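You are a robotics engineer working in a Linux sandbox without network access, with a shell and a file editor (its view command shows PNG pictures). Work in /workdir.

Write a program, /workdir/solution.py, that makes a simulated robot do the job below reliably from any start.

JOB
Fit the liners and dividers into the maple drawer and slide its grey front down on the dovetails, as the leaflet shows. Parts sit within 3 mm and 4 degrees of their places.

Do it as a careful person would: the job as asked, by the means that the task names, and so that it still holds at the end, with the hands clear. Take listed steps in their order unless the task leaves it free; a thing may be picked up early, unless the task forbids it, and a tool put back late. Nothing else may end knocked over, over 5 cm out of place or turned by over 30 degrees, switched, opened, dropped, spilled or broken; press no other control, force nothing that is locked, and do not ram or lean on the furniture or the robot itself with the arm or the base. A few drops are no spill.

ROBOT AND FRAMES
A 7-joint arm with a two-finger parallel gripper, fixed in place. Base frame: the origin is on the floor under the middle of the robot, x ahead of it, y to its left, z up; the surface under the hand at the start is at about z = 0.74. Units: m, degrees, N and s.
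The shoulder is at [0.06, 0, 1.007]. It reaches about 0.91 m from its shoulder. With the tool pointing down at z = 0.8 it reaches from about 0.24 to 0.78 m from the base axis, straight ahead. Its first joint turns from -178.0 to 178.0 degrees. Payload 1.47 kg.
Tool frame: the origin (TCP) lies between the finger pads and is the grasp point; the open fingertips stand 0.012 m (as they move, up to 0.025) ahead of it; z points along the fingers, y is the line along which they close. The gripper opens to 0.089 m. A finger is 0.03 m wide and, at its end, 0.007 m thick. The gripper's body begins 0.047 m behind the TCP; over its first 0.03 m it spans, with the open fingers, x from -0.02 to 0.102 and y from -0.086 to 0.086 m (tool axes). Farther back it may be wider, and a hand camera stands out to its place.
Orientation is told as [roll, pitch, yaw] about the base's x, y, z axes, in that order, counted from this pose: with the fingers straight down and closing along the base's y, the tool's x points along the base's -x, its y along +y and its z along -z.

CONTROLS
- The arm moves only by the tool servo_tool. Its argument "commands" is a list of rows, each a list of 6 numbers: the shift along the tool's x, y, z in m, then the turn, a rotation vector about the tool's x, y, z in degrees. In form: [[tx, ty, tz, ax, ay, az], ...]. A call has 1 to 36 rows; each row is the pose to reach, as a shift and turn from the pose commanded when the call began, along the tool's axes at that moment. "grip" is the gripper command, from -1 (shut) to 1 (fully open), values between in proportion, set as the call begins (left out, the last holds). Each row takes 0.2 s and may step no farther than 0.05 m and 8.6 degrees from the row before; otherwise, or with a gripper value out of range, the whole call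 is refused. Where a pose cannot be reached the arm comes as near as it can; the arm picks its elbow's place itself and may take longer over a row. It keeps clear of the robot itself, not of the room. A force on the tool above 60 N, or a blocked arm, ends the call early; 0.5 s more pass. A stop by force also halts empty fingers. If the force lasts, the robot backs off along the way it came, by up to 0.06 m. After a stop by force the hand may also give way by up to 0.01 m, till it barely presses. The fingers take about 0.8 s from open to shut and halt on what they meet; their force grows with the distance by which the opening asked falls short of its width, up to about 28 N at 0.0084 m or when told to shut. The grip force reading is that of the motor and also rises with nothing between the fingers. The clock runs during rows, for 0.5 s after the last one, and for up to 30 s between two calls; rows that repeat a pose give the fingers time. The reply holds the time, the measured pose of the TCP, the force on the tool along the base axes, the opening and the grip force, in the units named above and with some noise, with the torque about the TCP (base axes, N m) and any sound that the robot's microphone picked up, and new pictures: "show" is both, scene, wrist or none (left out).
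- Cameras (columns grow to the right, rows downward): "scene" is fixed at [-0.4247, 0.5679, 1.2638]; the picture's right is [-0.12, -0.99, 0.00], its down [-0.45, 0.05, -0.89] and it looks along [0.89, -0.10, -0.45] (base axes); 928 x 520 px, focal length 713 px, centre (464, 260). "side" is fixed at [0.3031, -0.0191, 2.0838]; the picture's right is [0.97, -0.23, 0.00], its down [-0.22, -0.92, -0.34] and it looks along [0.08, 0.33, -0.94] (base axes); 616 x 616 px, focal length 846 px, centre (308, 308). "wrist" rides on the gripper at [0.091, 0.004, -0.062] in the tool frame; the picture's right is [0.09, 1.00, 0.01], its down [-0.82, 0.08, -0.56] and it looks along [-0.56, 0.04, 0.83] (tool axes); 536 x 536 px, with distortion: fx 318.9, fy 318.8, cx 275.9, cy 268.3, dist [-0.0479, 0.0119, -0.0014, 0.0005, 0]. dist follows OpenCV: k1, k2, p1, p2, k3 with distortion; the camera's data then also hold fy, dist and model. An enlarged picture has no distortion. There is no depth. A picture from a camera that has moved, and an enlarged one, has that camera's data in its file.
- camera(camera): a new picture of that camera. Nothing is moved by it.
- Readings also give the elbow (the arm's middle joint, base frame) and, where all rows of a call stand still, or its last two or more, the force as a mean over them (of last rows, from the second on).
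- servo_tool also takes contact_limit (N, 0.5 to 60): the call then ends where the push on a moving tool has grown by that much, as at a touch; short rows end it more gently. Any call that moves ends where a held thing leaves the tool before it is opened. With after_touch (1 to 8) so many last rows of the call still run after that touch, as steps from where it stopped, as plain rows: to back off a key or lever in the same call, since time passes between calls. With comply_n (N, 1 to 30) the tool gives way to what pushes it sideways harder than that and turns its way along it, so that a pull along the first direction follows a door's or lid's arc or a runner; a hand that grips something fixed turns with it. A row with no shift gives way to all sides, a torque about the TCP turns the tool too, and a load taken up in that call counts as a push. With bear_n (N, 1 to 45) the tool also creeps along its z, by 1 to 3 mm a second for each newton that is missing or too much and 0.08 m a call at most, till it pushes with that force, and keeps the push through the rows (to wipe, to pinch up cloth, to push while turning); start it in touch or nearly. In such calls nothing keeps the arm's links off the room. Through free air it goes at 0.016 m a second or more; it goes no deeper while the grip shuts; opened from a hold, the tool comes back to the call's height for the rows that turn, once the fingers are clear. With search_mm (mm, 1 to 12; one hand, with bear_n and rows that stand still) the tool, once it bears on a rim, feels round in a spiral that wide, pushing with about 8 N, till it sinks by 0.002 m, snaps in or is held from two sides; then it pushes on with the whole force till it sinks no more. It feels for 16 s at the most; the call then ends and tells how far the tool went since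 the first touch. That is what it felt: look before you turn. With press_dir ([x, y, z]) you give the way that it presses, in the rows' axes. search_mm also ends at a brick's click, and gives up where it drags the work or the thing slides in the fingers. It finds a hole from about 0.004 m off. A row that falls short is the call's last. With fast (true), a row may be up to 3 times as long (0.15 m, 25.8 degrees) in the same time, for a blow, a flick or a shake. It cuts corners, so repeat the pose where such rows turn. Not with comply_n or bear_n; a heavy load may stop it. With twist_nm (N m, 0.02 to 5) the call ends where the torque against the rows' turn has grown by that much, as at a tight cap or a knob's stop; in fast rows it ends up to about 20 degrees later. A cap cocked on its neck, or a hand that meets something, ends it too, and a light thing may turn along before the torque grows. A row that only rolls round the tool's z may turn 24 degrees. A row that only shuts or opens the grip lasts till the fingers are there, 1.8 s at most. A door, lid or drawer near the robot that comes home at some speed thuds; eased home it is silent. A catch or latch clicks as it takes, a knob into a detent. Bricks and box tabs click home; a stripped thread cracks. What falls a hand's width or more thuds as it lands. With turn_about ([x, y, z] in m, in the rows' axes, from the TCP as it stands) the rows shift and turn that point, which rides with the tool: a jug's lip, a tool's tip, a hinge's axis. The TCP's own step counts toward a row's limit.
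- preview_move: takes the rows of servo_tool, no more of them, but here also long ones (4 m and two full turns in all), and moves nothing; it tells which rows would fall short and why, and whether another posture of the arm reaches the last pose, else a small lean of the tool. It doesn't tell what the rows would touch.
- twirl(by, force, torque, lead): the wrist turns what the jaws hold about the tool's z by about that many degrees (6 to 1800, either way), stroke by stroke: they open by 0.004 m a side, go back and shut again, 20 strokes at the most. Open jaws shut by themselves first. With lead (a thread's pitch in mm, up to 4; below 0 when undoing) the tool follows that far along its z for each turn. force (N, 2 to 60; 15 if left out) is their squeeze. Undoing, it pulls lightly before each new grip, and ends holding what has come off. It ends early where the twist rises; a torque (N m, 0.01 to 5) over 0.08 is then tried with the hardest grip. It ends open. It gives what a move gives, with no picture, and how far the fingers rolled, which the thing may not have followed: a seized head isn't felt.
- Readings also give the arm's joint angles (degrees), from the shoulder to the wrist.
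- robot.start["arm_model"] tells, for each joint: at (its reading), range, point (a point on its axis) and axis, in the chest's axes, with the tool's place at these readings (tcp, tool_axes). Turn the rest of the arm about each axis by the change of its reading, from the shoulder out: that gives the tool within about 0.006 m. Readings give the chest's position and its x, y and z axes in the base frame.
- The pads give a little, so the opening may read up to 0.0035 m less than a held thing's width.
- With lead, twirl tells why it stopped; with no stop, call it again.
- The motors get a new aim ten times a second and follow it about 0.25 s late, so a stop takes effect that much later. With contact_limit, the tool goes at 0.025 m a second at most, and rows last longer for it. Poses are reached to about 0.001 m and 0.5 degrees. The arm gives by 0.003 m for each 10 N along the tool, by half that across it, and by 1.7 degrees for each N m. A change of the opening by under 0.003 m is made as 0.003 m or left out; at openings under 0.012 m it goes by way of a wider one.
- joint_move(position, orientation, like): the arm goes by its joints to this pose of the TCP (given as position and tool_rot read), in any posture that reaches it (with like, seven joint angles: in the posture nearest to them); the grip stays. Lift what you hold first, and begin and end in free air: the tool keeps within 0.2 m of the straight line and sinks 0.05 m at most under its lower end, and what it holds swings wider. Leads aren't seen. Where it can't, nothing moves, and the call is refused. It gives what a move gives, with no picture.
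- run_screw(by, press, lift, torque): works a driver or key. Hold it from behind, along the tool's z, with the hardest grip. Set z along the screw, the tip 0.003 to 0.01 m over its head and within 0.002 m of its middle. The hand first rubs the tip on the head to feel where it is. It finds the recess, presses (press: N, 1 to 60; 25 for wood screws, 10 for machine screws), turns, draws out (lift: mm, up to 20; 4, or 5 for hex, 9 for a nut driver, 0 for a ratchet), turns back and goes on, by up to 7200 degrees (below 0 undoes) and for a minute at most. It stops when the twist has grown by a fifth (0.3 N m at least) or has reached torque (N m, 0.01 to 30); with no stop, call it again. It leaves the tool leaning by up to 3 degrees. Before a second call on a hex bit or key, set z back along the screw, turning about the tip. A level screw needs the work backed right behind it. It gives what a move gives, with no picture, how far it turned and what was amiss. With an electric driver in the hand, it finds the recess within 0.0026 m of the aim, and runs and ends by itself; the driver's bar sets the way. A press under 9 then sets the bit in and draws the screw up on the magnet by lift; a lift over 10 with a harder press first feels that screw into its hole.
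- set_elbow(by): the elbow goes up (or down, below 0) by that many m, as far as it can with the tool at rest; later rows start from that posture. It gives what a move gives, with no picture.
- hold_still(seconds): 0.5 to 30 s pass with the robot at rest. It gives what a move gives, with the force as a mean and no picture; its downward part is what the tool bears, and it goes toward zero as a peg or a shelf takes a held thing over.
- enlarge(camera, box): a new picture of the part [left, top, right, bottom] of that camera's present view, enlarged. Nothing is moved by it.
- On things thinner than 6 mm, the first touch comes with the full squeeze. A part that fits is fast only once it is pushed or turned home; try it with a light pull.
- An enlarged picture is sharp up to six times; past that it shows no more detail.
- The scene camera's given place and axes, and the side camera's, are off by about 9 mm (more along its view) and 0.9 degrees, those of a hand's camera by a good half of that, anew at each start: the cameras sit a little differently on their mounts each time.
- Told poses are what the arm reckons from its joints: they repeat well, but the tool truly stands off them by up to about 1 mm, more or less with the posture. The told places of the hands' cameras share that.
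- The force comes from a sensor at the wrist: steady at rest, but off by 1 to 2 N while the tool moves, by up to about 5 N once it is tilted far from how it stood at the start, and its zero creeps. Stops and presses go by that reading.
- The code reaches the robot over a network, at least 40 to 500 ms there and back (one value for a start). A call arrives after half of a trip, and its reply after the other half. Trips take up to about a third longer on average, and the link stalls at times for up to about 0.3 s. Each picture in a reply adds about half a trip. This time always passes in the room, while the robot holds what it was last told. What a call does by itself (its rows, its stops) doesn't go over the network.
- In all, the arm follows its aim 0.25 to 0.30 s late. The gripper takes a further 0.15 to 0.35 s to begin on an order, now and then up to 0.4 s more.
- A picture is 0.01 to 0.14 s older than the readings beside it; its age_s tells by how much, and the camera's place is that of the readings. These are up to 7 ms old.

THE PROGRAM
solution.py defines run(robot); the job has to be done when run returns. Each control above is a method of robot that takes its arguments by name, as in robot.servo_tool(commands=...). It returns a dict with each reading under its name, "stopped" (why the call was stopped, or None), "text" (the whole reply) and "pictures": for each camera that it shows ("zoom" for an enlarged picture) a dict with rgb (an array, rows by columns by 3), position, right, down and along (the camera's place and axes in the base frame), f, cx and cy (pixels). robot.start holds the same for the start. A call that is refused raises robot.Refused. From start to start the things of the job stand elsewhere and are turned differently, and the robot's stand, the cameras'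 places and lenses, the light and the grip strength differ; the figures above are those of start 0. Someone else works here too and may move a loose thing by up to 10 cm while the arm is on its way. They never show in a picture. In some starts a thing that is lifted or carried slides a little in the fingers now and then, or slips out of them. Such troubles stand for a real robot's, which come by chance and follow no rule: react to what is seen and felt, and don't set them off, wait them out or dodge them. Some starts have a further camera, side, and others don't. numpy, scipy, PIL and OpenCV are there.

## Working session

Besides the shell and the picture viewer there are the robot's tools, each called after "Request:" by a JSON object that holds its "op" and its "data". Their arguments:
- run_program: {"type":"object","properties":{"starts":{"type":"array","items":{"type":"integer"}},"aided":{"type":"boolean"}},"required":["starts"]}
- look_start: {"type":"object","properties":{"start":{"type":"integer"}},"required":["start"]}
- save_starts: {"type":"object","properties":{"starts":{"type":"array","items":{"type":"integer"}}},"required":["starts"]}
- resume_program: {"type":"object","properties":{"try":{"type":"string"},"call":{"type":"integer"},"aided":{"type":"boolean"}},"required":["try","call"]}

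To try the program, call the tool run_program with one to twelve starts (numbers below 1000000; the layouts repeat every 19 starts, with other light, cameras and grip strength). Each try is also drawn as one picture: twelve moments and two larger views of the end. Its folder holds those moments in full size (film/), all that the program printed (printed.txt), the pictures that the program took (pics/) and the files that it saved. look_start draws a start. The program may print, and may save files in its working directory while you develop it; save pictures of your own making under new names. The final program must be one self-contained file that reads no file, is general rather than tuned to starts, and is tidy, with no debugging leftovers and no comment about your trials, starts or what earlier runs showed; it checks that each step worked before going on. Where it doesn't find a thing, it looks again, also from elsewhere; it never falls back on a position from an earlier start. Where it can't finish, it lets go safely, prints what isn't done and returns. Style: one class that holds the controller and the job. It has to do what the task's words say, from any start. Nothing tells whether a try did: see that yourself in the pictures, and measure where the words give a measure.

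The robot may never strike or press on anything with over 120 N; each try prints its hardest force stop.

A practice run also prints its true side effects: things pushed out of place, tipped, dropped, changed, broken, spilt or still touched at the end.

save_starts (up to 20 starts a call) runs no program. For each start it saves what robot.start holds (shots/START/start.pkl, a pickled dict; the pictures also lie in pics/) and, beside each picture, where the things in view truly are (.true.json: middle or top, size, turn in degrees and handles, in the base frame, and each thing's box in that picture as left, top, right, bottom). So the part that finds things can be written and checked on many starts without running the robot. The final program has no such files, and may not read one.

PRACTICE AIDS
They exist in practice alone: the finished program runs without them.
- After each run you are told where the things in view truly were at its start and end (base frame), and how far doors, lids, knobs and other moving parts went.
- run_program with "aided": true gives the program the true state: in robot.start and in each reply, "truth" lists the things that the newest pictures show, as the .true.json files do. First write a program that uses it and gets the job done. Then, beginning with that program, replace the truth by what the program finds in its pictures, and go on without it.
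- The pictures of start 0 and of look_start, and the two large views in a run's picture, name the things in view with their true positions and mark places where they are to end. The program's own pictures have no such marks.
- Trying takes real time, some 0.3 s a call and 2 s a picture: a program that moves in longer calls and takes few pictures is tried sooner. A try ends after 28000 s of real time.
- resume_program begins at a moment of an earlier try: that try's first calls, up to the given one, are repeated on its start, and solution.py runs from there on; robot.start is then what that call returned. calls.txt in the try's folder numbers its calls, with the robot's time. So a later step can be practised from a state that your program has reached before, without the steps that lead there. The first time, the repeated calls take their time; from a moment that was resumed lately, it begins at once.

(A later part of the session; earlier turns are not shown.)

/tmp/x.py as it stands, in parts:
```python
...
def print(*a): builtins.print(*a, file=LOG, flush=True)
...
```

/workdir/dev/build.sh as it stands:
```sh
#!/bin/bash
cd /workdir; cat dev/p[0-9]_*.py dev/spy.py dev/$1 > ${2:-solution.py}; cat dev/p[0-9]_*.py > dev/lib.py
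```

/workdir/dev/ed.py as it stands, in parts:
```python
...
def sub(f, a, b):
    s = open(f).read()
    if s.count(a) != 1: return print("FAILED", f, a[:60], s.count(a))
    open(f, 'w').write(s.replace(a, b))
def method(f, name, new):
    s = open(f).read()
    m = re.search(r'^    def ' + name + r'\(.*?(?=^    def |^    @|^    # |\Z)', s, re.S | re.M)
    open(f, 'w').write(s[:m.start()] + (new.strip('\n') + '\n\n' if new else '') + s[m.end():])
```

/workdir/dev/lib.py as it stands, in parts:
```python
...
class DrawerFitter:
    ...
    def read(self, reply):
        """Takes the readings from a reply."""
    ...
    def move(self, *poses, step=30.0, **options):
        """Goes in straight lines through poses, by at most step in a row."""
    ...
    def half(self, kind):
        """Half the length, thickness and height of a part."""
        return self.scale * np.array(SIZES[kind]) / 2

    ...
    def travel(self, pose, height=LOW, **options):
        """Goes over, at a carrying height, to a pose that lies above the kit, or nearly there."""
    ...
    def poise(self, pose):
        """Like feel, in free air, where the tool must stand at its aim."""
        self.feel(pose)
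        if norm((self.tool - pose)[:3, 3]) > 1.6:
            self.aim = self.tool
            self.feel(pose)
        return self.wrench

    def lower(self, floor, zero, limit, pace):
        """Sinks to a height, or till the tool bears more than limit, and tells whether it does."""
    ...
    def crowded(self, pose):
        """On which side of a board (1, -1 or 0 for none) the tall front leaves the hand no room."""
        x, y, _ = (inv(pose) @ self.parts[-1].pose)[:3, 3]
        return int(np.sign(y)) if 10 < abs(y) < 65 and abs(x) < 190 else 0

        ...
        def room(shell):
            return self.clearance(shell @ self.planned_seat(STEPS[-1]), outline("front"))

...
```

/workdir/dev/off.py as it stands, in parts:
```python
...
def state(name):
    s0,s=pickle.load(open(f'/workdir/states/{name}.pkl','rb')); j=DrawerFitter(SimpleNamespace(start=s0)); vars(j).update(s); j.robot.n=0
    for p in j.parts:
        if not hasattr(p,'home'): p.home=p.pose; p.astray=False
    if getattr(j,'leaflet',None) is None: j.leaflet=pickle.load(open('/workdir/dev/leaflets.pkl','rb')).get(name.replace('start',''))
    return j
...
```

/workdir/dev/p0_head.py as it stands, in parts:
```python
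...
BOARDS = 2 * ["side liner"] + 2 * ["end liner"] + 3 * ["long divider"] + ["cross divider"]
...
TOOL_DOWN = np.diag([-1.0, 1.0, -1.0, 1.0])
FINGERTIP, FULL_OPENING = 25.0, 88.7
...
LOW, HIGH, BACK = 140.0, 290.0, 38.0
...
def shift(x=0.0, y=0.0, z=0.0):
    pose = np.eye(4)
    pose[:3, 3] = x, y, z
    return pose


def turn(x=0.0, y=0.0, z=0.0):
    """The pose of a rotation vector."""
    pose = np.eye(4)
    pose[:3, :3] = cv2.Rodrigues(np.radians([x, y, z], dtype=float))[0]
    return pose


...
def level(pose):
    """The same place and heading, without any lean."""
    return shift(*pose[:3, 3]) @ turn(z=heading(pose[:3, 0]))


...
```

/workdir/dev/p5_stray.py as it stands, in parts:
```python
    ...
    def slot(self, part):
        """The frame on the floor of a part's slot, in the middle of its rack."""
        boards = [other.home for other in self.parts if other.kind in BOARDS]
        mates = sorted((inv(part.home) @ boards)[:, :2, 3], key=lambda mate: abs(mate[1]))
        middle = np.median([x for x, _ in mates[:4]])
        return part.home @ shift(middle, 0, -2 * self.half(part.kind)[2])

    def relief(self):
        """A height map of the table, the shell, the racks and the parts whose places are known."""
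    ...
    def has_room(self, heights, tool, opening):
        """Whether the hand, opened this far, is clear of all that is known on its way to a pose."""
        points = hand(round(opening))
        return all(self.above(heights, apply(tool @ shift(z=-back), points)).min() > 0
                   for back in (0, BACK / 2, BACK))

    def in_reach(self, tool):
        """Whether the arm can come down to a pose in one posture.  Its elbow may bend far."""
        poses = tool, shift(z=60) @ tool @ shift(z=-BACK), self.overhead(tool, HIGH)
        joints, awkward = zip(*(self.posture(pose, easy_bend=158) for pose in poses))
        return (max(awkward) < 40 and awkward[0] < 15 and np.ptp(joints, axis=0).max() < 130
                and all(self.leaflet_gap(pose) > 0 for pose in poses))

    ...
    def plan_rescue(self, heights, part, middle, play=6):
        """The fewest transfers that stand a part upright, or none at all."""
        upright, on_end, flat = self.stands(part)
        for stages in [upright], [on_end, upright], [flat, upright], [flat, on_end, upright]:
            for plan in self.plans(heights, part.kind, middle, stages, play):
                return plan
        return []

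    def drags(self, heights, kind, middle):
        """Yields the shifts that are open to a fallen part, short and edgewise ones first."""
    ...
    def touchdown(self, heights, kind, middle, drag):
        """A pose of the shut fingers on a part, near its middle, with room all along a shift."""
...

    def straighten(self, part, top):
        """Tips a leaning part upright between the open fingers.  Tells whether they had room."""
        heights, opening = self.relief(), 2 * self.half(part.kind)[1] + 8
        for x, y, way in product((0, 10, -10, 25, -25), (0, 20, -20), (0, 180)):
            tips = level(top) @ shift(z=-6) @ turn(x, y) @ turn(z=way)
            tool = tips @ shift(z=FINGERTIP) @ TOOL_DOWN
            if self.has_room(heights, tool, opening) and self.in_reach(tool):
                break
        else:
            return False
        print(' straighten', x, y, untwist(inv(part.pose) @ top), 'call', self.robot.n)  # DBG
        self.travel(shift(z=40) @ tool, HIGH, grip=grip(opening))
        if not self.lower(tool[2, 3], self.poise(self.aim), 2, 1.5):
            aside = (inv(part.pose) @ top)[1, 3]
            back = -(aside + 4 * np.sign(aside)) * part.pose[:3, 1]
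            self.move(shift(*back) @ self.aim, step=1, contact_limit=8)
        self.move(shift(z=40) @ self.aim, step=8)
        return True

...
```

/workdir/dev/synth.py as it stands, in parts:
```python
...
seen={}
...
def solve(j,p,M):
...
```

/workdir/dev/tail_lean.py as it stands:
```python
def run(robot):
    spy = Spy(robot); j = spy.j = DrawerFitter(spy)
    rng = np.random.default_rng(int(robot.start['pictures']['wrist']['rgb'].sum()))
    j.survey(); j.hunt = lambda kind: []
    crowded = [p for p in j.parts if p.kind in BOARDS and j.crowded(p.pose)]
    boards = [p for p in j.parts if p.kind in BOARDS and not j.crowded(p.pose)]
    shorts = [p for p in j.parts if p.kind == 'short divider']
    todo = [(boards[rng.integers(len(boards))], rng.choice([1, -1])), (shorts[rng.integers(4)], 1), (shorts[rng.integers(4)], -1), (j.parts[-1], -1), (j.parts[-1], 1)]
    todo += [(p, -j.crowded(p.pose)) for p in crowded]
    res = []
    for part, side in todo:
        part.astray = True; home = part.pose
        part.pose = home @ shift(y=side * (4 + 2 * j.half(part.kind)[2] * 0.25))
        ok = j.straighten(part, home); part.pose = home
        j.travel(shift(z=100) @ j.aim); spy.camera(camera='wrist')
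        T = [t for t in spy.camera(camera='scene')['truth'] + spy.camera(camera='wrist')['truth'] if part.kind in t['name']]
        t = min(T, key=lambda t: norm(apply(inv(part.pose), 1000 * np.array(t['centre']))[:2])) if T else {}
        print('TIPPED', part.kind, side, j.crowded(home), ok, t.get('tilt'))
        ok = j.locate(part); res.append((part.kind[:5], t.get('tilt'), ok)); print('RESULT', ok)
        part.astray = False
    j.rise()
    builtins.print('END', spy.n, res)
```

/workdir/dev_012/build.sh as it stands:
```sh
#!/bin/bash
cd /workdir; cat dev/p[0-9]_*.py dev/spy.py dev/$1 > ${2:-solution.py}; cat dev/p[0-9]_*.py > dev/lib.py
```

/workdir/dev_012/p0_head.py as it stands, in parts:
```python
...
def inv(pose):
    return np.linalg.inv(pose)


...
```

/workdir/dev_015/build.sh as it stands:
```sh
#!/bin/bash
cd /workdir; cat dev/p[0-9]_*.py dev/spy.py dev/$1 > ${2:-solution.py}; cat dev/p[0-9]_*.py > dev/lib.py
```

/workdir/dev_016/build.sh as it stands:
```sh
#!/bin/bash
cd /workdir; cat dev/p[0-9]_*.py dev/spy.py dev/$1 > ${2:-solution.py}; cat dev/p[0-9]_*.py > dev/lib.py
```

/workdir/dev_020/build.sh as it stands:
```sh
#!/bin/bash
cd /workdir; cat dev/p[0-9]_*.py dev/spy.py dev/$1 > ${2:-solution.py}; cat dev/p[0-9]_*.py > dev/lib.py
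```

```bash
cd /workdir; sed -n '/== cross/,/ align/p' runs/030_start48/log.txt | head -22 | cut -c1-100 | sed -E 's/ +/ /g'; grep -h square runs/030_*/log.txt | cut -c1-13 | tr '\n' ' '; echo; grep -v "^     z" runs/030_start57/log.txt | awk '/^== side/{n++} n==2' | head -19 | cut -c1-100 | sed -E 's/ +/ /g'
```

```text
== cross divider [-0.03 0.4 0.12] from [ 49.67 -243.94 1.31 0. ] t 773.7
 end 0 -0.78 0.67 y [ 0.75 -0.11] 0.89
 z -0.2 0 [0.04 0.05 0.17] [-0.02 -0.04 0.01]
 shut 9.700000000000001 27.6 [ 0.31 0.03 0.15 -0.07 -0.04 0. ] [-0.44 0. 0.14]
 z 21.5 4 [ 2.35 -0.12 -1.28] [-0.04 0.05 -0.02]
 z 22.0 3 [ 2.42 -0.02 -1.29] [-0.01 0.07 -0.01]
 z 21.7 2 [ 2.71 0.01 -1.9 ] [-0.02 -0.01 -0.02]
 z 21.6 1 [ 2.71 0.03 -1.9 ] [-0.02 0.01 -0.03]
 z 21.4 0 [ 2.4 -0.34 -3.69] [ 0.05 -0.12 -0.01]
 z 21.7 4 [ 2.54 0.02 -1.27] [-0.01 0.03 -0.03]
 z 21.7 3 [ 2.49 0.21 -1.41] [-0. 0.02 -0.03]
 z 21.4 2 [ 2.7 0.18 -2.16] [ 0.02 -0.05 -0.03]
 z 21.4 1 [ 2.72 0.18 -2.16] [ 0.02 -0.04 -0.03]
 z 21.4 0 [ 2.75 0.15 -2.14] [-0.02 -0.09 -0.03]
 z 21.7 4 [ 2.61 0.23 -1.57] [ 0.01 0. -0.04]
 z 21.6 3 [ 2.53 0.28 -1.36] [-0.02 0.03 -0.04]
 z 21.4 2 [ 2.74 0.21 -2.11] [-0. -0.07 -0.03]
 z 21.4 1 [ 2.74 0.21 -2.09] [-0.01 -0.01 -0.03]
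 z 21.4 0 [ 2.71 0.15 -2.14] [-0.02 0.05 -0.04]
 z 21.6 4 [ 2.56 0.63 -1.47] [ 0.01 0.01 -0.05]
 z 21.5 3 [ 2.55 0.21 -1.24] [-0.04 0.06 -0.03]
 z 21.4 2 [ 2.59 0.08 -2.26] [-0.1 0.12 -0.11]
 square -1.70  square -1.17  square 16.21  square -0.68  square -1.91  square -0.56  square -2.86  square -2.02  square -1.90  square -2.60  square 0.035  square -1.36  square -2.37 
== side liner [0. 0. 0.] from [ -8.36 170.84 0.28 179.7 ] t 223.8
 end 0 0.22 0.67 y [ 0.19 -0.03] 1.0
 shut 9.9 27.8 [-0.3 -0.16 0.19 0.03 -0.03 0. ] [-0.28 0. 0.49]
 align [ 0.34 -0.51 0. -0.3 ] 0.84 9.9
 try 0.20 0.20 0.09 up 52.7 True 9.9
 try 0.50 0.32 0.09 up 52.6 True 9.9
 try 0.63 -0.62 0.09 up 51.6 True 9.9
 try -0.44 -0.74 0.09 up 52.3 True 9.9
 try -0.04 1.71 0.09 up 52.6 True 9.9
 try 1.66 0.79 0.09 up 48.6 True 9.9
 try 0.97 0.99 0.09 up 50.2 True 9.9
 try -0.23 1.01 0.09 up 52.1 True 9.9
 try 1.72 -0.20 -0.01 up -0.3 True 9.9
inspect [ 0.39 -0.09 -0.13] 1.0
 side liner [-0.02 0.52 -0.02] 1.0
 side liner [-0.04 0.61 0.02] 1.0
== end liner [ 0.04 0.01 -0.02] from [ 3.64 -229.91 -0.16 179.83] t 359.0
 end 0 0.56 0.67 y [-0.62 -0.1 ] 0.95
 shut 9.9 28.1 [-0.05 -0.28 0.16 0.08 -0.05 0. ] [0.07 0. 0.03]
```

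```bash
cd /workdir; python3 - <<'E'
import glob,collections
car=collections.Counter(); sl=collections.Counter(); runs=collections.Counter()
for f in sorted(glob.glob('runs/*/log.txt')):
    T=open(f).read()
    if 'DROP' in T: continue
    k=None
    for l in T.split('\n'):
        if l.startswith('== '): k=l.split()[1]
        if l.startswith(' shut') and k: car[k]+=1
        if 'SETBACK' in l and 'slipped' in l and k:
            sl[k]+=1; runs[f[5:8]]+=1
            if k=='front': print(f,l)
print(car,sl,runs)
E
ls runs | cut -c1-3 | uniq -c | tr '\n' ' '; grep -l "with the front" runs/*/printed.txt; cat runs/02[13]_*/printed.txt | grep -c slipped
```

```text
runs/016_start12/log.txt  SETBACK it slipped out of the fingers [  0.04 355.89 106.7 ] 1015.6 call 412
runs/016_start16/log.txt  SETBACK it slipped out of the fingers [ -8.63 180.67 158.67] 887.5 call 394
runs/017_start32/log.txt  SETBACK it slipped out of the fingers [ 35.56 326.01 148.71] 1086.9 call 442
Counter({'short': 349, 'long': 290, 'side': 213, 'end': 195, 'cross': 99, 'front': 80}) Counter({'short': 13, 'side': 9, 'end': 7, 'long': 4, 'cross': 4, 'front': 3}) Counter({'030': 14, '016': 8, '020': 6, '017': 3, '024': 3, '014': 2, '015': 2, '019': 1, '022': 1})
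      1 002       1 004       1 005       1 006       2 007      10 008       3 009       8 010       3 011      12 012      12 013      12 014      12 015      12 016      12 017      12 019      12 020      12 021       8 022      12 023       2 024       8 025       8 026       1 027       1 028       1 029      12 030       4 031 10
```

```bash
cd /workdir; for r in 016_start12 016_start16 017_start32; do echo == $r; sed -n '/== front/,$p' runs/$r/log.txt | grep -vE "^    |REFUSED|^  File" | cut -c1-120 | head -12; ls runs/$r | tr '\n' ' '; done
```

```text
== 016_start12
== front [0. 0. 0.] from [ -5.18 355.83  55.17 179.7 ] t 997.2
 end 0 -1.36 0.67 y [-0.65  0.1 ] 0.88
 shut 18.9 26.6 [-0.18  0.16  0.16 -0.05  0.   -0.01] [ 0.21 -0.   -0.14]
 SETBACK it slipped out of the fingers [  0.04 355.89 106.7 ] 1015.6 call 412
inspect [ 0.22 -0.25 -0.01] 1.0
 locate [-1.59 -0.5   0.   -0.68] 0.57 0.98
== front [0. 0. 0.] from [ -3.59 356.32  55.17 179.02] t 1028.7
 end 0 -0.22 0.67 y [-0.33  0.1 ] 1.0
 shut 18.9 26.7 [ 0.08  0.15  0.38  0.01 -0.03 -0.02] [ 0.05 -0.   -0.09]
 align [-0.97  0.07  0.   -0.02] 1.0 18.9
  try 0.14 -0.05 0.15 up 60.8 at -1.46 True 18.9
  try 0.29 0.64 0.15 up -0.0 at -0.15 True 18.9
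calls.txt film.png log.txt printed.txt solution.py == 016_start16
== front [0. 0. 0.] from [  1.72 372.12  54.99 179.62] t 865.7
 end 0 1.0 0.67 y [-0.16 -0.1 ] 0.95
 shut 18.700000000000003 27.9 [-0.15 -0.1   0.38 -0.04 -0.17 -0.01] [ 0.02 -0.   -0.41]
 SETBACK it slipped out of the fingers [ -8.63 180.67 158.67] 887.5 call 394
inspect [ 0.08  0.49 -0.05] 1.0
 locate [16.93  3.86  0.    0.42] 0.12 0.3
 SETBACK it no longer stands in its rack [ 10.91 335.47 198.47] 901.8 call 403
inspect [-0.29 -0.12  0.03] 1.0
 locate [14.92  3.79  0.    0.61] 0.11 0.27
 SETBACK it no longer stands in its rack [ 10.86 335.26 198.27] 913.0 call 412
inspect [0.29 0.12 0.01] 1.0
 locate [16.33  2.73  0.   -0.91] 0.11 0.27
calls.txt film.png log.txt printed.txt solution.py == 017_start32
== front [0. 0. 0.] from [ 35.89 325.57  53.43 179.85] t 1066.3
 end 0 0.93 0.67 y [-0.11  0.09] 0.93
 shut 18.3 27.8 [-0.18  0.2   0.41 -0.04  0.01  0.05] [-0.39  0.    0.38]
 SETBACK it slipped out of the fingers [ 35.56 326.01 148.71] 1086.9 call 442
inspect [-0.17 -0.2  -0.01] 0.99
 locate [ 6.17  0.55  0.   -0.56] 0.56 1.0
== front [0. 0. 0.] from [ 29.73 325.04  53.43 179.29] t 1102.3
 end 0 0.75 0.67 y [-0.35  0.05] 0.93
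 shut 18.3 28.1 [-0.02 -0.2   0.24  0.07 -0.17 -0.02] [-0.25  0.    0.38]
 align [ 0.17  0.18  0.   -0.02] 0.99 18.3
  try -0.29 -0.29 -0.09 up -0.2 at -0.13 True 18.3
inspect [-0.86  0.12 -0.33] 1.0
calls.txt film.png log.txt printed.txt solution.py 
```

```bash
cd /workdir/dev; sed -i 's/j.travel(shift(z=100) @ j.aim); spy.camera(camera=.wrist.)/j.rise(200)/' tail_lean.py; ./build.sh tail_lean.py
```

```text
(no output)
```

Request:
{"op": "run_program", "data": {"starts": [41,8,16], "aided": true}}

```text
start 41: the program ran to its end; ended at 429 s after 211 calls; force stops 0; side effects: none; picture: runs/032_start41/film.png
truly, at the start (base frame, m): open drawer shell middle [0.411, 0.283, 0.767], turned 99.0 degrees; grey drawer front middle [0.361, 0.619, 0.792], turned -165.0 degrees; side liner middle [0.376, 0.562, 0.766], turned 15.0 degrees; end liner middle [0.53, -0.015, 0.766], turned -165.0 degrees; side liner middle [0.386, 0.525, 0.766], turned -165.0 degrees; end liner middle [0.5, 0.096, 0.766], turned -165.0 degrees; long divider middle [0.406, 0.451, 0.766], turned -165.0 degrees; long divider middle [0.396, 0.488, 0.766], turned -165.0 degrees; long divider middle [0.51, 0.059, 0.766], turned 15.0 degrees; cross divider middle [0.52, 0.022, 0.766], turned -165.0 degrees; short divider middle [0.425, -0.093, 0.766], turned 15.0 degrees; short divider middle [0.503, -0.072, 0.766], turned 15.0 degrees; short divider middle [0.582, -0.051, 0.766], turned 15.0 degrees; short divider middle [0.656, -0.031, 0.766], turned 17.0 degrees; black lead middle [0.478, -0.207, 0.738]; black lead plug middle [0.568, -0.241, 0.742], turned -100.0 degrees
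truly, at the end (base frame, m): open drawer shell middle [0.411, 0.283, 0.767], turned 99.0 degrees; grey drawer front middle [0.36, 0.62, 0.792], turned -165.0 degrees; side liner middle [0.377, 0.558, 0.766], turned 15.0 degrees; end liner middle [0.53, -0.015, 0.766], turned -165.0 degrees; side liner middle [0.386, 0.525, 0.766], turned -165.0 degrees; end liner middle [0.5, 0.096, 0.766], turned -165.0 degrees; long divider middle [0.406, 0.451, 0.766], turned -165.0 degrees; long divider middle [0.396, 0.488, 0.766], turned -165.0 degrees; long divider middle [0.51, 0.058, 0.766], turned 15.0 degrees; cross divider middle [0.52, 0.022, 0.766], turned -165.0 degrees; short divider middle [0.425, -0.093, 0.766], turned 15.0 degrees; short divider middle [0.503, -0.071, 0.766], turned 15.0 degrees; short divider middle [0.582, -0.052, 0.766], turned 15.0 degrees; short divider middle [0.656, -0.031, 0.766], turned 17.0 degrees; drawer leaflet middle [0.703, 0.412, 0.868], turned -76.0 degrees
END 211 [('long ', 15, True), ('short', 20, True), ('short', 20, True), ('front', 14, True), ('front', 12, True), ('side ', 15, False)]

start 8: the program ran to its end; ended at 319 s after 151 calls; force stops 0; side effects: none; picture: runs/032_start8/film.png
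truly, at the start (base frame, m): open drawer shell middle [0.339, 0.402, 0.778], turned 50.0 degrees; grey drawer front middle [0.181, 0.737, 0.798], turned 38.0 degrees; side liner middle [0.235, 0.539, 0.778], turned 38.0 degrees; end liner middle [0.188, 0.599, 0.778], turned 38.0 degrees; side liner middle [0.165, 0.629, 0.778], turned 38.0 degrees; end liner middle [0.212, 0.569, 0.778], turned 38.0 degrees; long divider middle [0.461, 0.248, 0.778], turned 38.0 degrees; long divider middle [0.485, 0.218, 0.778], turned 38.0 degrees; long divider middle [0.508, 0.188, 0.778], turned 38.0 degrees; cross divider middle [0.531, 0.158, 0.778], turned 38.0 degrees; short divider middle [0.465, 0.047, 0.778], turned 38.0 degrees; short divider middle [0.529, 0.096, 0.778], turned 38.0 degrees; short divider middle [0.599, 0.151, 0.778], turned 38.0 degrees; short divider middle [0.656, 0.195, 0.778], turned 38.0 degrees; drawer leaflet middle [0.541, 0.592, 0.881], turned -54.0 degrees
truly, at the end (base frame, m): open drawer shell middle [0.339, 0.402, 0.778], turned 50.0 degrees; grey drawer front middle [0.181, 0.737, 0.798], turned 38.0 degrees; side liner middle [0.235, 0.539, 0.778], turned 38.0 degrees; end liner middle [0.188, 0.599, 0.778], turned 38.0 degrees; side liner middle [0.165, 0.629, 0.778], turned 38.0 degrees; end liner middle [0.212, 0.569, 0.778], turned 38.0 degrees; long divider middle [0.462, 0.247, 0.778], turned 38.0 degrees; long divider middle [0.485, 0.218, 0.778], turned 38.0 degrees; long divider middle [0.508, 0.188, 0.778], turned 38.0 degrees; cross divider middle [0.531, 0.158, 0.778], turned 38.0 degrees; short divider middle [0.465, 0.047, 0.778], turned 38.0 degrees; short divider middle [0.528, 0.097, 0.778], turned 38.0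 degrees; short divider middle [0.599, 0.15, 0.778], turned 38.0 degrees; short divider middle [0.656, 0.195, 0.778], turned 38.0 degrees; drawer leaflet middle [0.541, 0.592, 0.881], turned -54.0 degrees
END 151 [('long ', 15, True), ('short', 20, True), ('short', 20, True), ('front', 0, True), ('front', 0, True)]

start 16: the program ran to its end; ended at 385 s after 197 calls; force stops 0; side effects: none; picture: runs/032_start16/film.png
truly, at the start (base frame, m): open drawer shell middle [0.42, -0.03, 0.768], turned 171.0 degrees; grey drawer front middle [0.532, 0.336, 0.794], turned 167.0 degrees; side liner middle [0.408, -0.191, 0.767], turned -13.0 degrees; end liner middle [0.507, 0.196, 0.767], turned 167.0 degrees; side liner middle [0.398, -0.23, 0.767], turned -13.0 degrees; end liner middle [0.38, -0.307, 0.767], turned 167.0 degrees; long divider middle [0.509, 0.238, 0.767], turned -13.0 degrees; long divider middle [0.49, 0.161, 0.767], turned 167.0 degrees; long divider middle [0.389, -0.268, 0.767], turned -13.0 degrees; cross divider middle [0.518, 0.276, 0.767], turned 167.0 degrees; short divider middle [0.246, -0.326, 0.767], turned -13.0 degrees; short divider middle [0.328, -0.346, 0.767], turned -13.0 degrees; short divider middle [0.41, -0.365, 0.767], turned -13.0 degrees; short divider middle [0.492, -0.384, 0.767], turned -13.0 degrees; drawer leaflet middle [0.701, -0.051, 0.869], turned -103.0 degrees
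truly, at the end (base frame, m): open drawer shell middle [0.42, -0.03, 0.768], turned 171.0 degrees; grey drawer front middle [0.532, 0.337, 0.794], turned 167.0 degrees; side liner middle [0.408, -0.191, 0.767], turned -13.0 degrees; end liner middle [0.507, 0.196, 0.767], turned 167.0 degrees; side liner middle [0.398, -0.23, 0.767], turned -13.0 degrees; end liner middle [0.38, -0.307, 0.767], turned 167.0 degrees; long divider middle [0.509, 0.238, 0.767], turned -13.0 degrees; long divider middle [0.49, 0.159, 0.767], turned 167.0 degrees; long divider middle [0.389, -0.268, 0.767], turned -13.0 degrees; cross divider middle [0.517, 0.273, 0.767], turned 167.0 degrees; short divider middle [0.246, -0.326, 0.767], turned -13.0 degrees; short divider middle [0.328, -0.346, 0.767], turned -13.0 degrees; short divider middle [0.41, -0.366, 0.767], turned -13.0 degrees; short divider middle [0.493, -0.383, 0.767], turned -13.0 degrees; drawer leaflet middle [0.701, -0.051, 0.869], turned -103.0 degrees
END 197 [('long ', 15, True), ('short', 20, True), ('short', 20, True), ('front', 14, True), ('front', 0, True), ('cross', 15, False)]
```

```bash
cd /workdir/dev; cat > t_.py <<'E'
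from synth import *
for lay in sorted(seen):
    j=state(seen[lay])
    if j.leaflet is None: continue
    j.held=None; j.size=None; j.headroom=0
    for p in j.parts: p.seat=None; p.pose=p.home; p.astray=False
    out=[]
    for p in [p for p in j.parts if p.kind in BOARDS and j.crowded(p.pose)]+[j.parts[-1]]:
        p.astray=True; H=j.relief(); z=j.half(p.kind)[2]; opening=2*j.half(p.kind)[1]+8
        for side in (1,-1):
            s=side*(j.crowded(p.pose) or 1); top=p.pose@shift(0,s*0.41*z,-1); r=None; A=B=0
            for x,y,way in product((0,5,-5,10,-10,15,-15,20,-20,25,-25,30,-30),(0,20,-20,35,-35),(0,180)):
                tool=level(top)@shift(z=-6)@turn(x,y)@turn(z=way)@shift(z=FINGERTIP)@TOOL_DOWN
                a=j.has_room(H,tool,opening); A+=a
                if a and j.in_reach(tool): r=(x,y); break
            if r is None and p.kind!='front':
                r='plan'+solve(j,p,top@turn(x=-15*s)@shift(z=-z))
            out.append(f'{p.kind[:2]}{side}:{r}' +(f'/{A}' if not isinstance(r,tuple) else ''))
        p.astray=False
    print(lay,round(norm(j.parts[-1].pose[:2,3])),*out)
E
python3 t_.py
```

```text
Still running in the background as job /tmp/bash_jobs.1000/d8f488a2fa7b (pid 5262).
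```

```bash
cat /tmp/bash_jobs.1000/d8f488a2fa7b/stdout /tmp/bash_jobs.1000/d8f488a2fa7b/stderr; cat /tmp/bash_jobs.1000/d8f488a2fa7b/rc; ps aux | grep t_.py | head -3
```

```text
agent     5287  0.0  0.0   4320  2588 ?        S    21:34   0:00 grep t_.pycat: /tmp/bash_jobs.1000/d8f488a2fa7b/rc: No such file or directory
```

```bash
kill -- -$(cat /tmp/bash_jobs.1000/d8f488a2fa7b/pid); cd /workdir/dev; sed -i "s/if r is None and p.kind!='front':/if r is None and p.kind!='front' and lay==16:/" t_.py; timeout 500 python3 -u t_.py
```

```text
0 737 lo1:None/0 lo-1:None/0 fr1:(0, -35) fr-1:(0, -20)
1 650 en1:None/0 en-1:None/0 fr1:(0, 0) fr-1:(0, 0)
2 605 si1:None/0 si-1:None/0 fr1:(0, 0) fr-1:(0, 0)
3 707 si1:None/0 si-1:None/0 fr1:(0, -20) fr-1:(0, 0)
4 699 en1:None/0 en-1:None/0 fr1:(0, -20) fr-1:(0, 0)
5 563 en1:None/0 en-1:None/0 fr1:(0, 0) fr-1:(0, 0)
6 594 en1:None/0 en-1:None/0 fr1:(0, 0) fr-1:(0, 0)
7 643 en1:None/0 en-1:None/0 fr1:(0, 0) fr-1:(0, 0)
8 768 fr1:None/130 fr-1:None/129
9 603 si1:None/0 si-1:None/0 fr1:(0, 0) fr-1:(0, 0)
10 731 lo1:None/0 lo-1:None/0 fr1:(0, -20) fr-1:(0, 0)
11 611 cr1:None/0 cr-1:None/0 fr1:(0, 0) fr-1:(0, 0)
12 575 en1:None/0 en-1:None/0 fr1:(0, 0) fr-1:(0, 0)
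13 603 cr1:None/0 cr-1:None/0 fr1:(0, 0) fr-1:(0, 0)
14 731 si1:None/0 si-1:None/0 fr1:(0, -20) fr-1:(0, 0)
15 586 si1:None/0 si-1:None/0 fr1:(0, 0) fr-1:(0, 0)
16 620 cr1:planFAIL/0 cr-1:planFAIL/0 fr1:(0, 0) fr-1:(0, 0)
17 664 en1:None/0 en-1:None/0 fr1:(0, 0) fr-1:(0, 0)
18 579 lo1:None/0 lo-1:None/0 fr1:(0, 0) fr-1:(0, 0)
```

```bash
cd /workdir/dev; cp p5_stray.py /tmp/p5_open_fingers.py; cat > e1_.py <<'E'
from ed import *
method('p5_stray.py','straighten','')
method('p5_stray.py','nudge','''
    def stroke(self, tool, drag):
        """Bears lightly on a part with the shut fingers, at this pose, and draws it along."""
        print(' nudge', (drag @ self.bench[:3, :3])[:2].round(), 'call', self.robot.n)  # DBG
        self.travel(shift(z=40) @ tool, HIGH, grip=-0.97)
        zero, strokes = self.poise(self.aim), max(int(norm(drag) / 15), 1)
        stride = shift(*(drag / strokes))
        for _ in range(strokes):
            if not (self.lower(tool[2, 3] - 6, zero, 4, 1.5)
                    and self.move(stride @ self.aim, step=3, rest=0, contact_limit=8)):
                break
        print(' stroked', self.reply['stopped'], self.wrench - zero, self.tool[2, 3] - tool[2, 3])  # DBG
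        self.last_seen = self.tool
        self.move(shift(z=50) @ self.aim)

    def nudge(self, heights, part, middle):
        """Draws a part to where the fingers can get round it.  Tells whether it found a way."""
        for drag in self.drags(heights, part.kind, middle):
            tool = self.touchdown(heights, part.kind, middle, drag)
            if tool is not None and self.plan_rescue(heights, part, shift(*drag) @ middle):
                self.stroke(tool, drag)
                return True
        return False

    def straighten(self, part, top):
        """Draws the top of a leaning part back over its slot.  Tells whether the hand had room."""
        x, _, z = self.half(part.kind)
        drag = -1.1 * (inv(part.pose) @ top)[1, 3] * part.pose[:3, 1]
        for along in (0, 0.7 * x, -0.7 * x):
            tool = self.touchdown(self.relief(), part.kind, top @ shift(along, 0, -z), drag)
            if tool is not None:
                self.stroke(tool, drag)
                return True
        return False
''')
sub('tail_lean.py',"home @ shift(y=side * (4 + 2 * j.half(part.kind)[2] * 0.25))","home @ shift(y=side * (3 + j.half(part.kind)[2] * (0.45 if 'short' in part.kind else 0.35)))")
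sub('tail_lean.py',"[(p, -j.crowded(p.pose)) for p in crowded]","[(p, s) for p in crowded for s in (1, -1)]")
E
python3 e1_.py; ./build.sh tail_lean.py
```

```text
(no output)
```

Request:
{"op": "run_program", "data": {"starts": [41,8,16,87], "aided": true}}

```text
start 41: the program ran to its end; ended at 512 s after 292 calls; force stops 0; side effects: none; picture: runs/033_start41/film.png
truly, at the start (base frame, m): open drawer shell middle [0.411, 0.283, 0.767], turned 99.0 degrees; grey drawer front middle [0.361, 0.619, 0.792], turned -165.0 degrees; side liner middle [0.376, 0.562, 0.766], turned 15.0 degrees; end liner middle [0.53, -0.015, 0.766], turned -165.0 degrees; side liner middle [0.386, 0.525, 0.766], turned -165.0 degrees; end liner middle [0.5, 0.096, 0.766], turned -165.0 degrees; long divider middle [0.406, 0.451, 0.766], turned -165.0 degrees; long divider middle [0.396, 0.488, 0.766], turned -165.0 degrees; long divider middle [0.51, 0.059, 0.766], turned 15.0 degrees; cross divider middle [0.52, 0.022, 0.766], turned -165.0 degrees; short divider middle [0.425, -0.093, 0.766], turned 15.0 degrees; short divider middle [0.503, -0.072, 0.766], turned 15.0 degrees; short divider middle [0.582, -0.051, 0.766], turned 15.0 degrees; short divider middle [0.656, -0.031, 0.766], turned 17.0 degrees; black lead middle [0.478, -0.207, 0.738]; black lead plug middle [0.568, -0.241, 0.742], turned -100.0 degrees
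truly, at the end (base frame, m): open drawer shell middle [0.411, 0.283, 0.767], turned 99.0 degrees; grey drawer front middle [0.361, 0.619, 0.792], turned -165.0 degrees; side liner middle [0.376, 0.563, 0.766], turned 15.0 degrees; end liner middle [0.53, -0.015, 0.766], turned -165.0 degrees; side liner middle [0.386, 0.525, 0.766], turned -165.0 degrees; end liner middle [0.5, 0.096, 0.766], turned -165.0 degrees; long divider middle [0.406, 0.451, 0.766], turned -165.0 degrees; long divider middle [0.396, 0.488, 0.766], turned -165.0 degrees; long divider middle [0.511, 0.058, 0.766], turned 15.0 degrees; cross divider middle [0.52, 0.022, 0.766], turned -165.0 degrees; short divider middle [0.425, -0.093, 0.766], turned 15.0 degrees; short divider middle [0.504, -0.071, 0.766], turned 15.0 degrees; short divider middle [0.582, -0.052, 0.766], turned 15.0 degrees; short divider middle [0.656, -0.031, 0.766], turned 17.0 degrees; drawer leaflet middle [0.703, 0.412, 0.868], turned -76.0 degrees
END 292 [('long ', 15, True), ('short', 20, True), ('short', 20, True), ('front', 0, True), ('front', 0, True), ('side ', 15, True), ('side ', 15, False)]

start 8: the program ran to its end; ended at 401 s after 216 calls; force stops 0; side effects: none; picture: runs/033_start8/film.png
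truly, at the start (base frame, m): open drawer shell middle [0.339, 0.402, 0.778], turned 50.0 degrees; grey drawer front middle [0.181, 0.737, 0.798], turned 38.0 degrees; side liner middle [0.235, 0.539, 0.778], turned 38.0 degrees; end liner middle [0.188, 0.599, 0.778], turned 38.0 degrees; side liner middle [0.165, 0.629, 0.778], turned 38.0 degrees; end liner middle [0.212, 0.569, 0.778], turned 38.0 degrees; long divider middle [0.461, 0.248, 0.778], turned 38.0 degrees; long divider middle [0.485, 0.218, 0.778], turned 38.0 degrees; long divider middle [0.508, 0.188, 0.778], turned 38.0 degrees; cross divider middle [0.531, 0.158, 0.778], turned 38.0 degrees; short divider middle [0.465, 0.047, 0.778], turned 38.0 degrees; short divider middle [0.529, 0.096, 0.778], turned 38.0 degrees; short divider middle [0.599, 0.151, 0.778], turned 38.0 degrees; short divider middle [0.656, 0.195, 0.778], turned 38.0 degrees; drawer leaflet middle [0.541, 0.592, 0.881], turned -54.0 degrees
truly, at the end (base frame, m): open drawer shell middle [0.339, 0.402, 0.778], turned 50.0 degrees; grey drawer front middle [0.195, 0.72, 0.775], turned 38.0 degrees; side liner middle [0.235, 0.539, 0.778], turned 38.0 degrees; end liner middle [0.188, 0.599, 0.778], turned 38.0 degrees; side liner middle [0.165, 0.629, 0.778], turned 38.0 degrees; end liner middle [0.212, 0.569, 0.778], turned 38.0 degrees; long divider middle [0.463, 0.248, 0.778], turned 38.0 degrees; long divider middle [0.485, 0.218, 0.778], turned 38.0 degrees; long divider middle [0.508, 0.188, 0.778], turned 38.0 degrees; cross divider middle [0.531, 0.158, 0.778], turned 38.0 degrees; short divider middle [0.465, 0.047, 0.778], turned 38.0 degrees; short divider middle [0.528, 0.094, 0.778], turned 38.0 degrees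; short divider middle [0.597, 0.151, 0.778], turned 38.0 degrees; short divider middle [0.656, 0.195, 0.778], turned 38.0 degrees; drawer leaflet middle [0.541, 0.592, 0.881], turned -54.0 degrees
END 216 [('long ', 15, True), ('short', 20, True), ('short', 20, True), ('front', 53, False), ('front', 53, False)]

start 16: the program ran to its end; ended at 496 s after 304 calls; force stops 0; side effects: none; picture: runs/033_start16/film.png
truly, at the start (base frame, m): open drawer shell middle [0.42, -0.03, 0.768], turned 171.0 degrees; grey drawer front middle [0.532, 0.336, 0.794], turned 167.0 degrees; side liner middle [0.408, -0.191, 0.767], turned -13.0 degrees; end liner middle [0.507, 0.196, 0.767], turned 167.0 degrees; side liner middle [0.398, -0.23, 0.767], turned -13.0 degrees; end liner middle [0.38, -0.307, 0.767], turned 167.0 degrees; long divider middle [0.509, 0.238, 0.767], turned -13.0 degrees; long divider middle [0.49, 0.161, 0.767], turned 167.0 degrees; long divider middle [0.389, -0.268, 0.767], turned -13.0 degrees; cross divider middle [0.518, 0.276, 0.767], turned 167.0 degrees; short divider middle [0.246, -0.326, 0.767], turned -13.0 degrees; short divider middle [0.328, -0.346, 0.767], turned -13.0 degrees; short divider middle [0.41, -0.365, 0.767], turned -13.0 degrees; short divider middle [0.492, -0.384, 0.767], turned -13.0 degrees; drawer leaflet middle [0.701, -0.051, 0.869], turned -103.0 degrees
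truly, at the end (base frame, m): open drawer shell middle [0.42, -0.03, 0.768], turned 171.0 degrees; grey drawer front middle [0.532, 0.336, 0.794], turned 167.0 degrees; side liner middle [0.408, -0.191, 0.767], turned -13.0 degrees; end liner middle [0.507, 0.196, 0.767], turned 167.0 degrees; side liner middle [0.398, -0.23, 0.767], turned -13.0 degrees; end liner middle [0.38, -0.307, 0.767], turned 167.0 degrees; long divider middle [0.509, 0.238, 0.767], turned -13.0 degrees; long divider middle [0.49, 0.159, 0.767], turned 167.0 degrees; long divider middle [0.389, -0.268, 0.767], turned -13.0 degrees; cross divider middle [0.519, 0.277, 0.767], turned 167.0 degrees; short divider middle [0.246, -0.326, 0.767], turned -13.0 degrees; short divider middle [0.328, -0.346, 0.767], turned -13.0 degrees; short divider middle [0.409, -0.365, 0.767], turned -13.0 degrees; short divider middle [0.493, -0.383, 0.767], turned -13.0 degrees; drawer leaflet middle [0.701, -0.051, 0.869], turned -103.0 degrees
END 304 [('long ', 15, True), ('short', 20, True), ('short', 20, True), ('front', 0, True), ('front', 0, True), ('cross', 15, True), ('cross', 15, True)]

start 87: the program ran to its end; ended at 613 s after 311 calls; force stops 0; side effects: none; picture: runs/033_start87/film.png
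truly, at the start (base frame, m): open drawer shell middle [0.348, 0.308, 0.76], turned -46.0 degrees; grey drawer front middle [0.179, 0.591, 0.784], turned -143.0 degrees; side liner middle [0.281, 0.458, 0.759], turned 37.0 degrees; end liner middle [0.259, 0.487, 0.759], turned -143.0 degrees; side liner middle [0.531, 0.132, 0.759], turned -143.0 degrees; end liner middle [0.508, 0.162, 0.759], turned -143.0 degrees; long divider middle [0.236, 0.517, 0.759], turned 37.0 degrees; long divider middle [0.575, 0.074, 0.759], turned 37.0 degrees; long divider middle [0.553, 0.103, 0.759], turned 37.0 degrees; cross divider middle [0.214, 0.546, 0.759], turned -143.0 degrees; short divider middle [0.515, -0.03, 0.759], turned 37.0 degrees; short divider middle [0.573, 0.013, 0.759], turned 37.0 degrees; short divider middle [0.635, 0.061, 0.759], turned 37.0 degrees; short divider middle [0.698, 0.109, 0.759], turned 37.0 degrees; drawer leaflet middle [0.583, 0.457, 0.863], turned -52.0 degrees
truly, at the end (base frame, m): open drawer shell middle [0.348, 0.308, 0.76], turned -46.0 degrees; grey drawer front middle [0.182, 0.593, 0.784], turned -143.0 degrees; side liner middle [0.281, 0.458, 0.759], turned 37.0 degrees; end liner middle [0.259, 0.487, 0.759], turned -143.0 degrees; side liner middle [0.531, 0.132, 0.759], turned -143.0 degrees; end liner middle [0.508, 0.162, 0.759], turned -143.0 degrees; long divider middle [0.238, 0.516, 0.759], turned 37.0 degrees; long divider middle [0.575, 0.074, 0.759], turned 37.0 degrees; long divider middle [0.553, 0.103, 0.759], turned 37.0 degrees; cross divider middle [0.214, 0.548, 0.759], turned -143.0 degrees; short divider middle [0.515, -0.03, 0.759], turned 37.0 degrees; short divider middle [0.573, 0.013,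 0.759], turned 37.0 degrees; short divider middle [0.635, 0.062, 0.759], turned 37.0 degrees; short divider middle [0.698, 0.108, 0.759], turned 37.0 degrees; drawer leaflet middle [0.583, 0.457, 0.863], turned -52.0 degrees
END 311 [('long ', 15, True), ('short', 20, True), ('short', 20, True), ('front', 13, True), ('front', 0, True), ('cross', 15, True), ('cross', 15, True)]
```

```bash
cd /workdir; grep -E "TIPPED|locate|stroked" runs/033_start41/log.txt | cut -c1-220 | tail -30
```

```text
 locate -14.0 [ 0.94 14.31 -2.26 -0.1 ] 0.64 0.78
 stroked None [-0.33  0.74  4.57 -0.04  0.1   0.02] 0.6137058250355949
 locate 0 [ 0.26 -1.14 -0.41 -0.04] 0.65 0.98
 stroked None [-0.22  0.94  3.73  0.01 -0.01  0.01] -0.67615847837817
TIPPED short divider -1 0 True 20
 locate 0 [-29.57   4.14  -0.74  -0.17] 0.38 0.68
 locate 14.0 [  0.57 -15.1   -2.18   0.07] 0.53 0.68
 locate -14.0 [-28.17   4.76   1.97   2.42] 0.37 0.38
 stroked None [ 0.68 -1.52  3.29  0.03 -0.02 -0.01] 0.1994479952987831
 locate 0 [ 0.75  1.   -1.76  0.  ] 0.58 0.98
 stroked None [ 0.49 -0.56  4.46 -0.01 -0.04  0.02] 1.3179844198084538
TIPPED front -1 0 True 0
 locate 0 [ 1.19 -0.14 -0.33 -0.02] 0.61 0.93
 stroked None [-0.67 -0.27  5.48  0.11  0.08  0.  ] 1.1179844198084083
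TIPPED front 1 0 True 0
 locate 0 [-0.39  0.25 -0.32  0.04] 0.61 0.94
 stroked None [ 0.48 -2.55  4.3  -0.08 -0.06  0.  ] 1.8593899689110458
TIPPED side liner 1 1 True 15
 locate 0 [  -2.06   -2.44   -2.43 -179.24] 0.2 0.59
 locate 14.0 [ -1.1  -11.35  -1.35   0.26] 0.29 0.45
 locate -14.0 [ 0.07  9.79  0.05 -0.23] 0.5 0.78
 stroked None [ 0.13  0.41  2.69 -0.04  0.07  0.01] 1.633673405591935
 locate 0 [-0.04 -1.58  0.45  0.05] 0.6 0.98
 stroked None [-0.62  1.74  3.3   0.02  0.    0.  ] 1.3593899689110458
TIPPED side liner -1 1 True 15
 locate 0 [  0.55   1.17  -4.26 179.95] 0.24 0.71
 locate 14.0 [ 0.22 -8.41 -0.8  -0.03] 0.68 0.99
 locate -14.0 [ -11.44    7.16    1.61 -178.64] 0.21 0.29
 stroked None [ 0.35 -0.28  3.17  0.11  0.   -0.03] 1.735382736283782
 locate 0 [0.36 2.86 0.18 0.33] 0.56 0.7
```

```bash
cd /workdir; cat dev/final.sh; wc -l dev/p*.py; ls dev/tail*
```

```text
#!/bin/bash
cd /workdir/dev
{ cat p[0-9]_*.py | grep -v '# DBG'; printf '\n\ndef run(robot):\n    DrawerFitter(robot).run()\n'; } > ${1:-/workdir/solution.py}
   266 dev/p0_head.py
   166 dev/p1_motion.py
   218 dev/p2_vision.py
   237 dev/p3_survey.py
   392 dev/p4_job.py
   505 dev/p5_stray.py
   101 dev/p6_run.py
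    22 dev/pecks.py
  1907 total
dev/tail_a.py
dev/tail_b.py
dev/tail_bridge.py
dev/tail_collect.py
dev/tail_drop.py
dev/tail_lean.py
dev/tail_res.py
dev/tail_run.py
```

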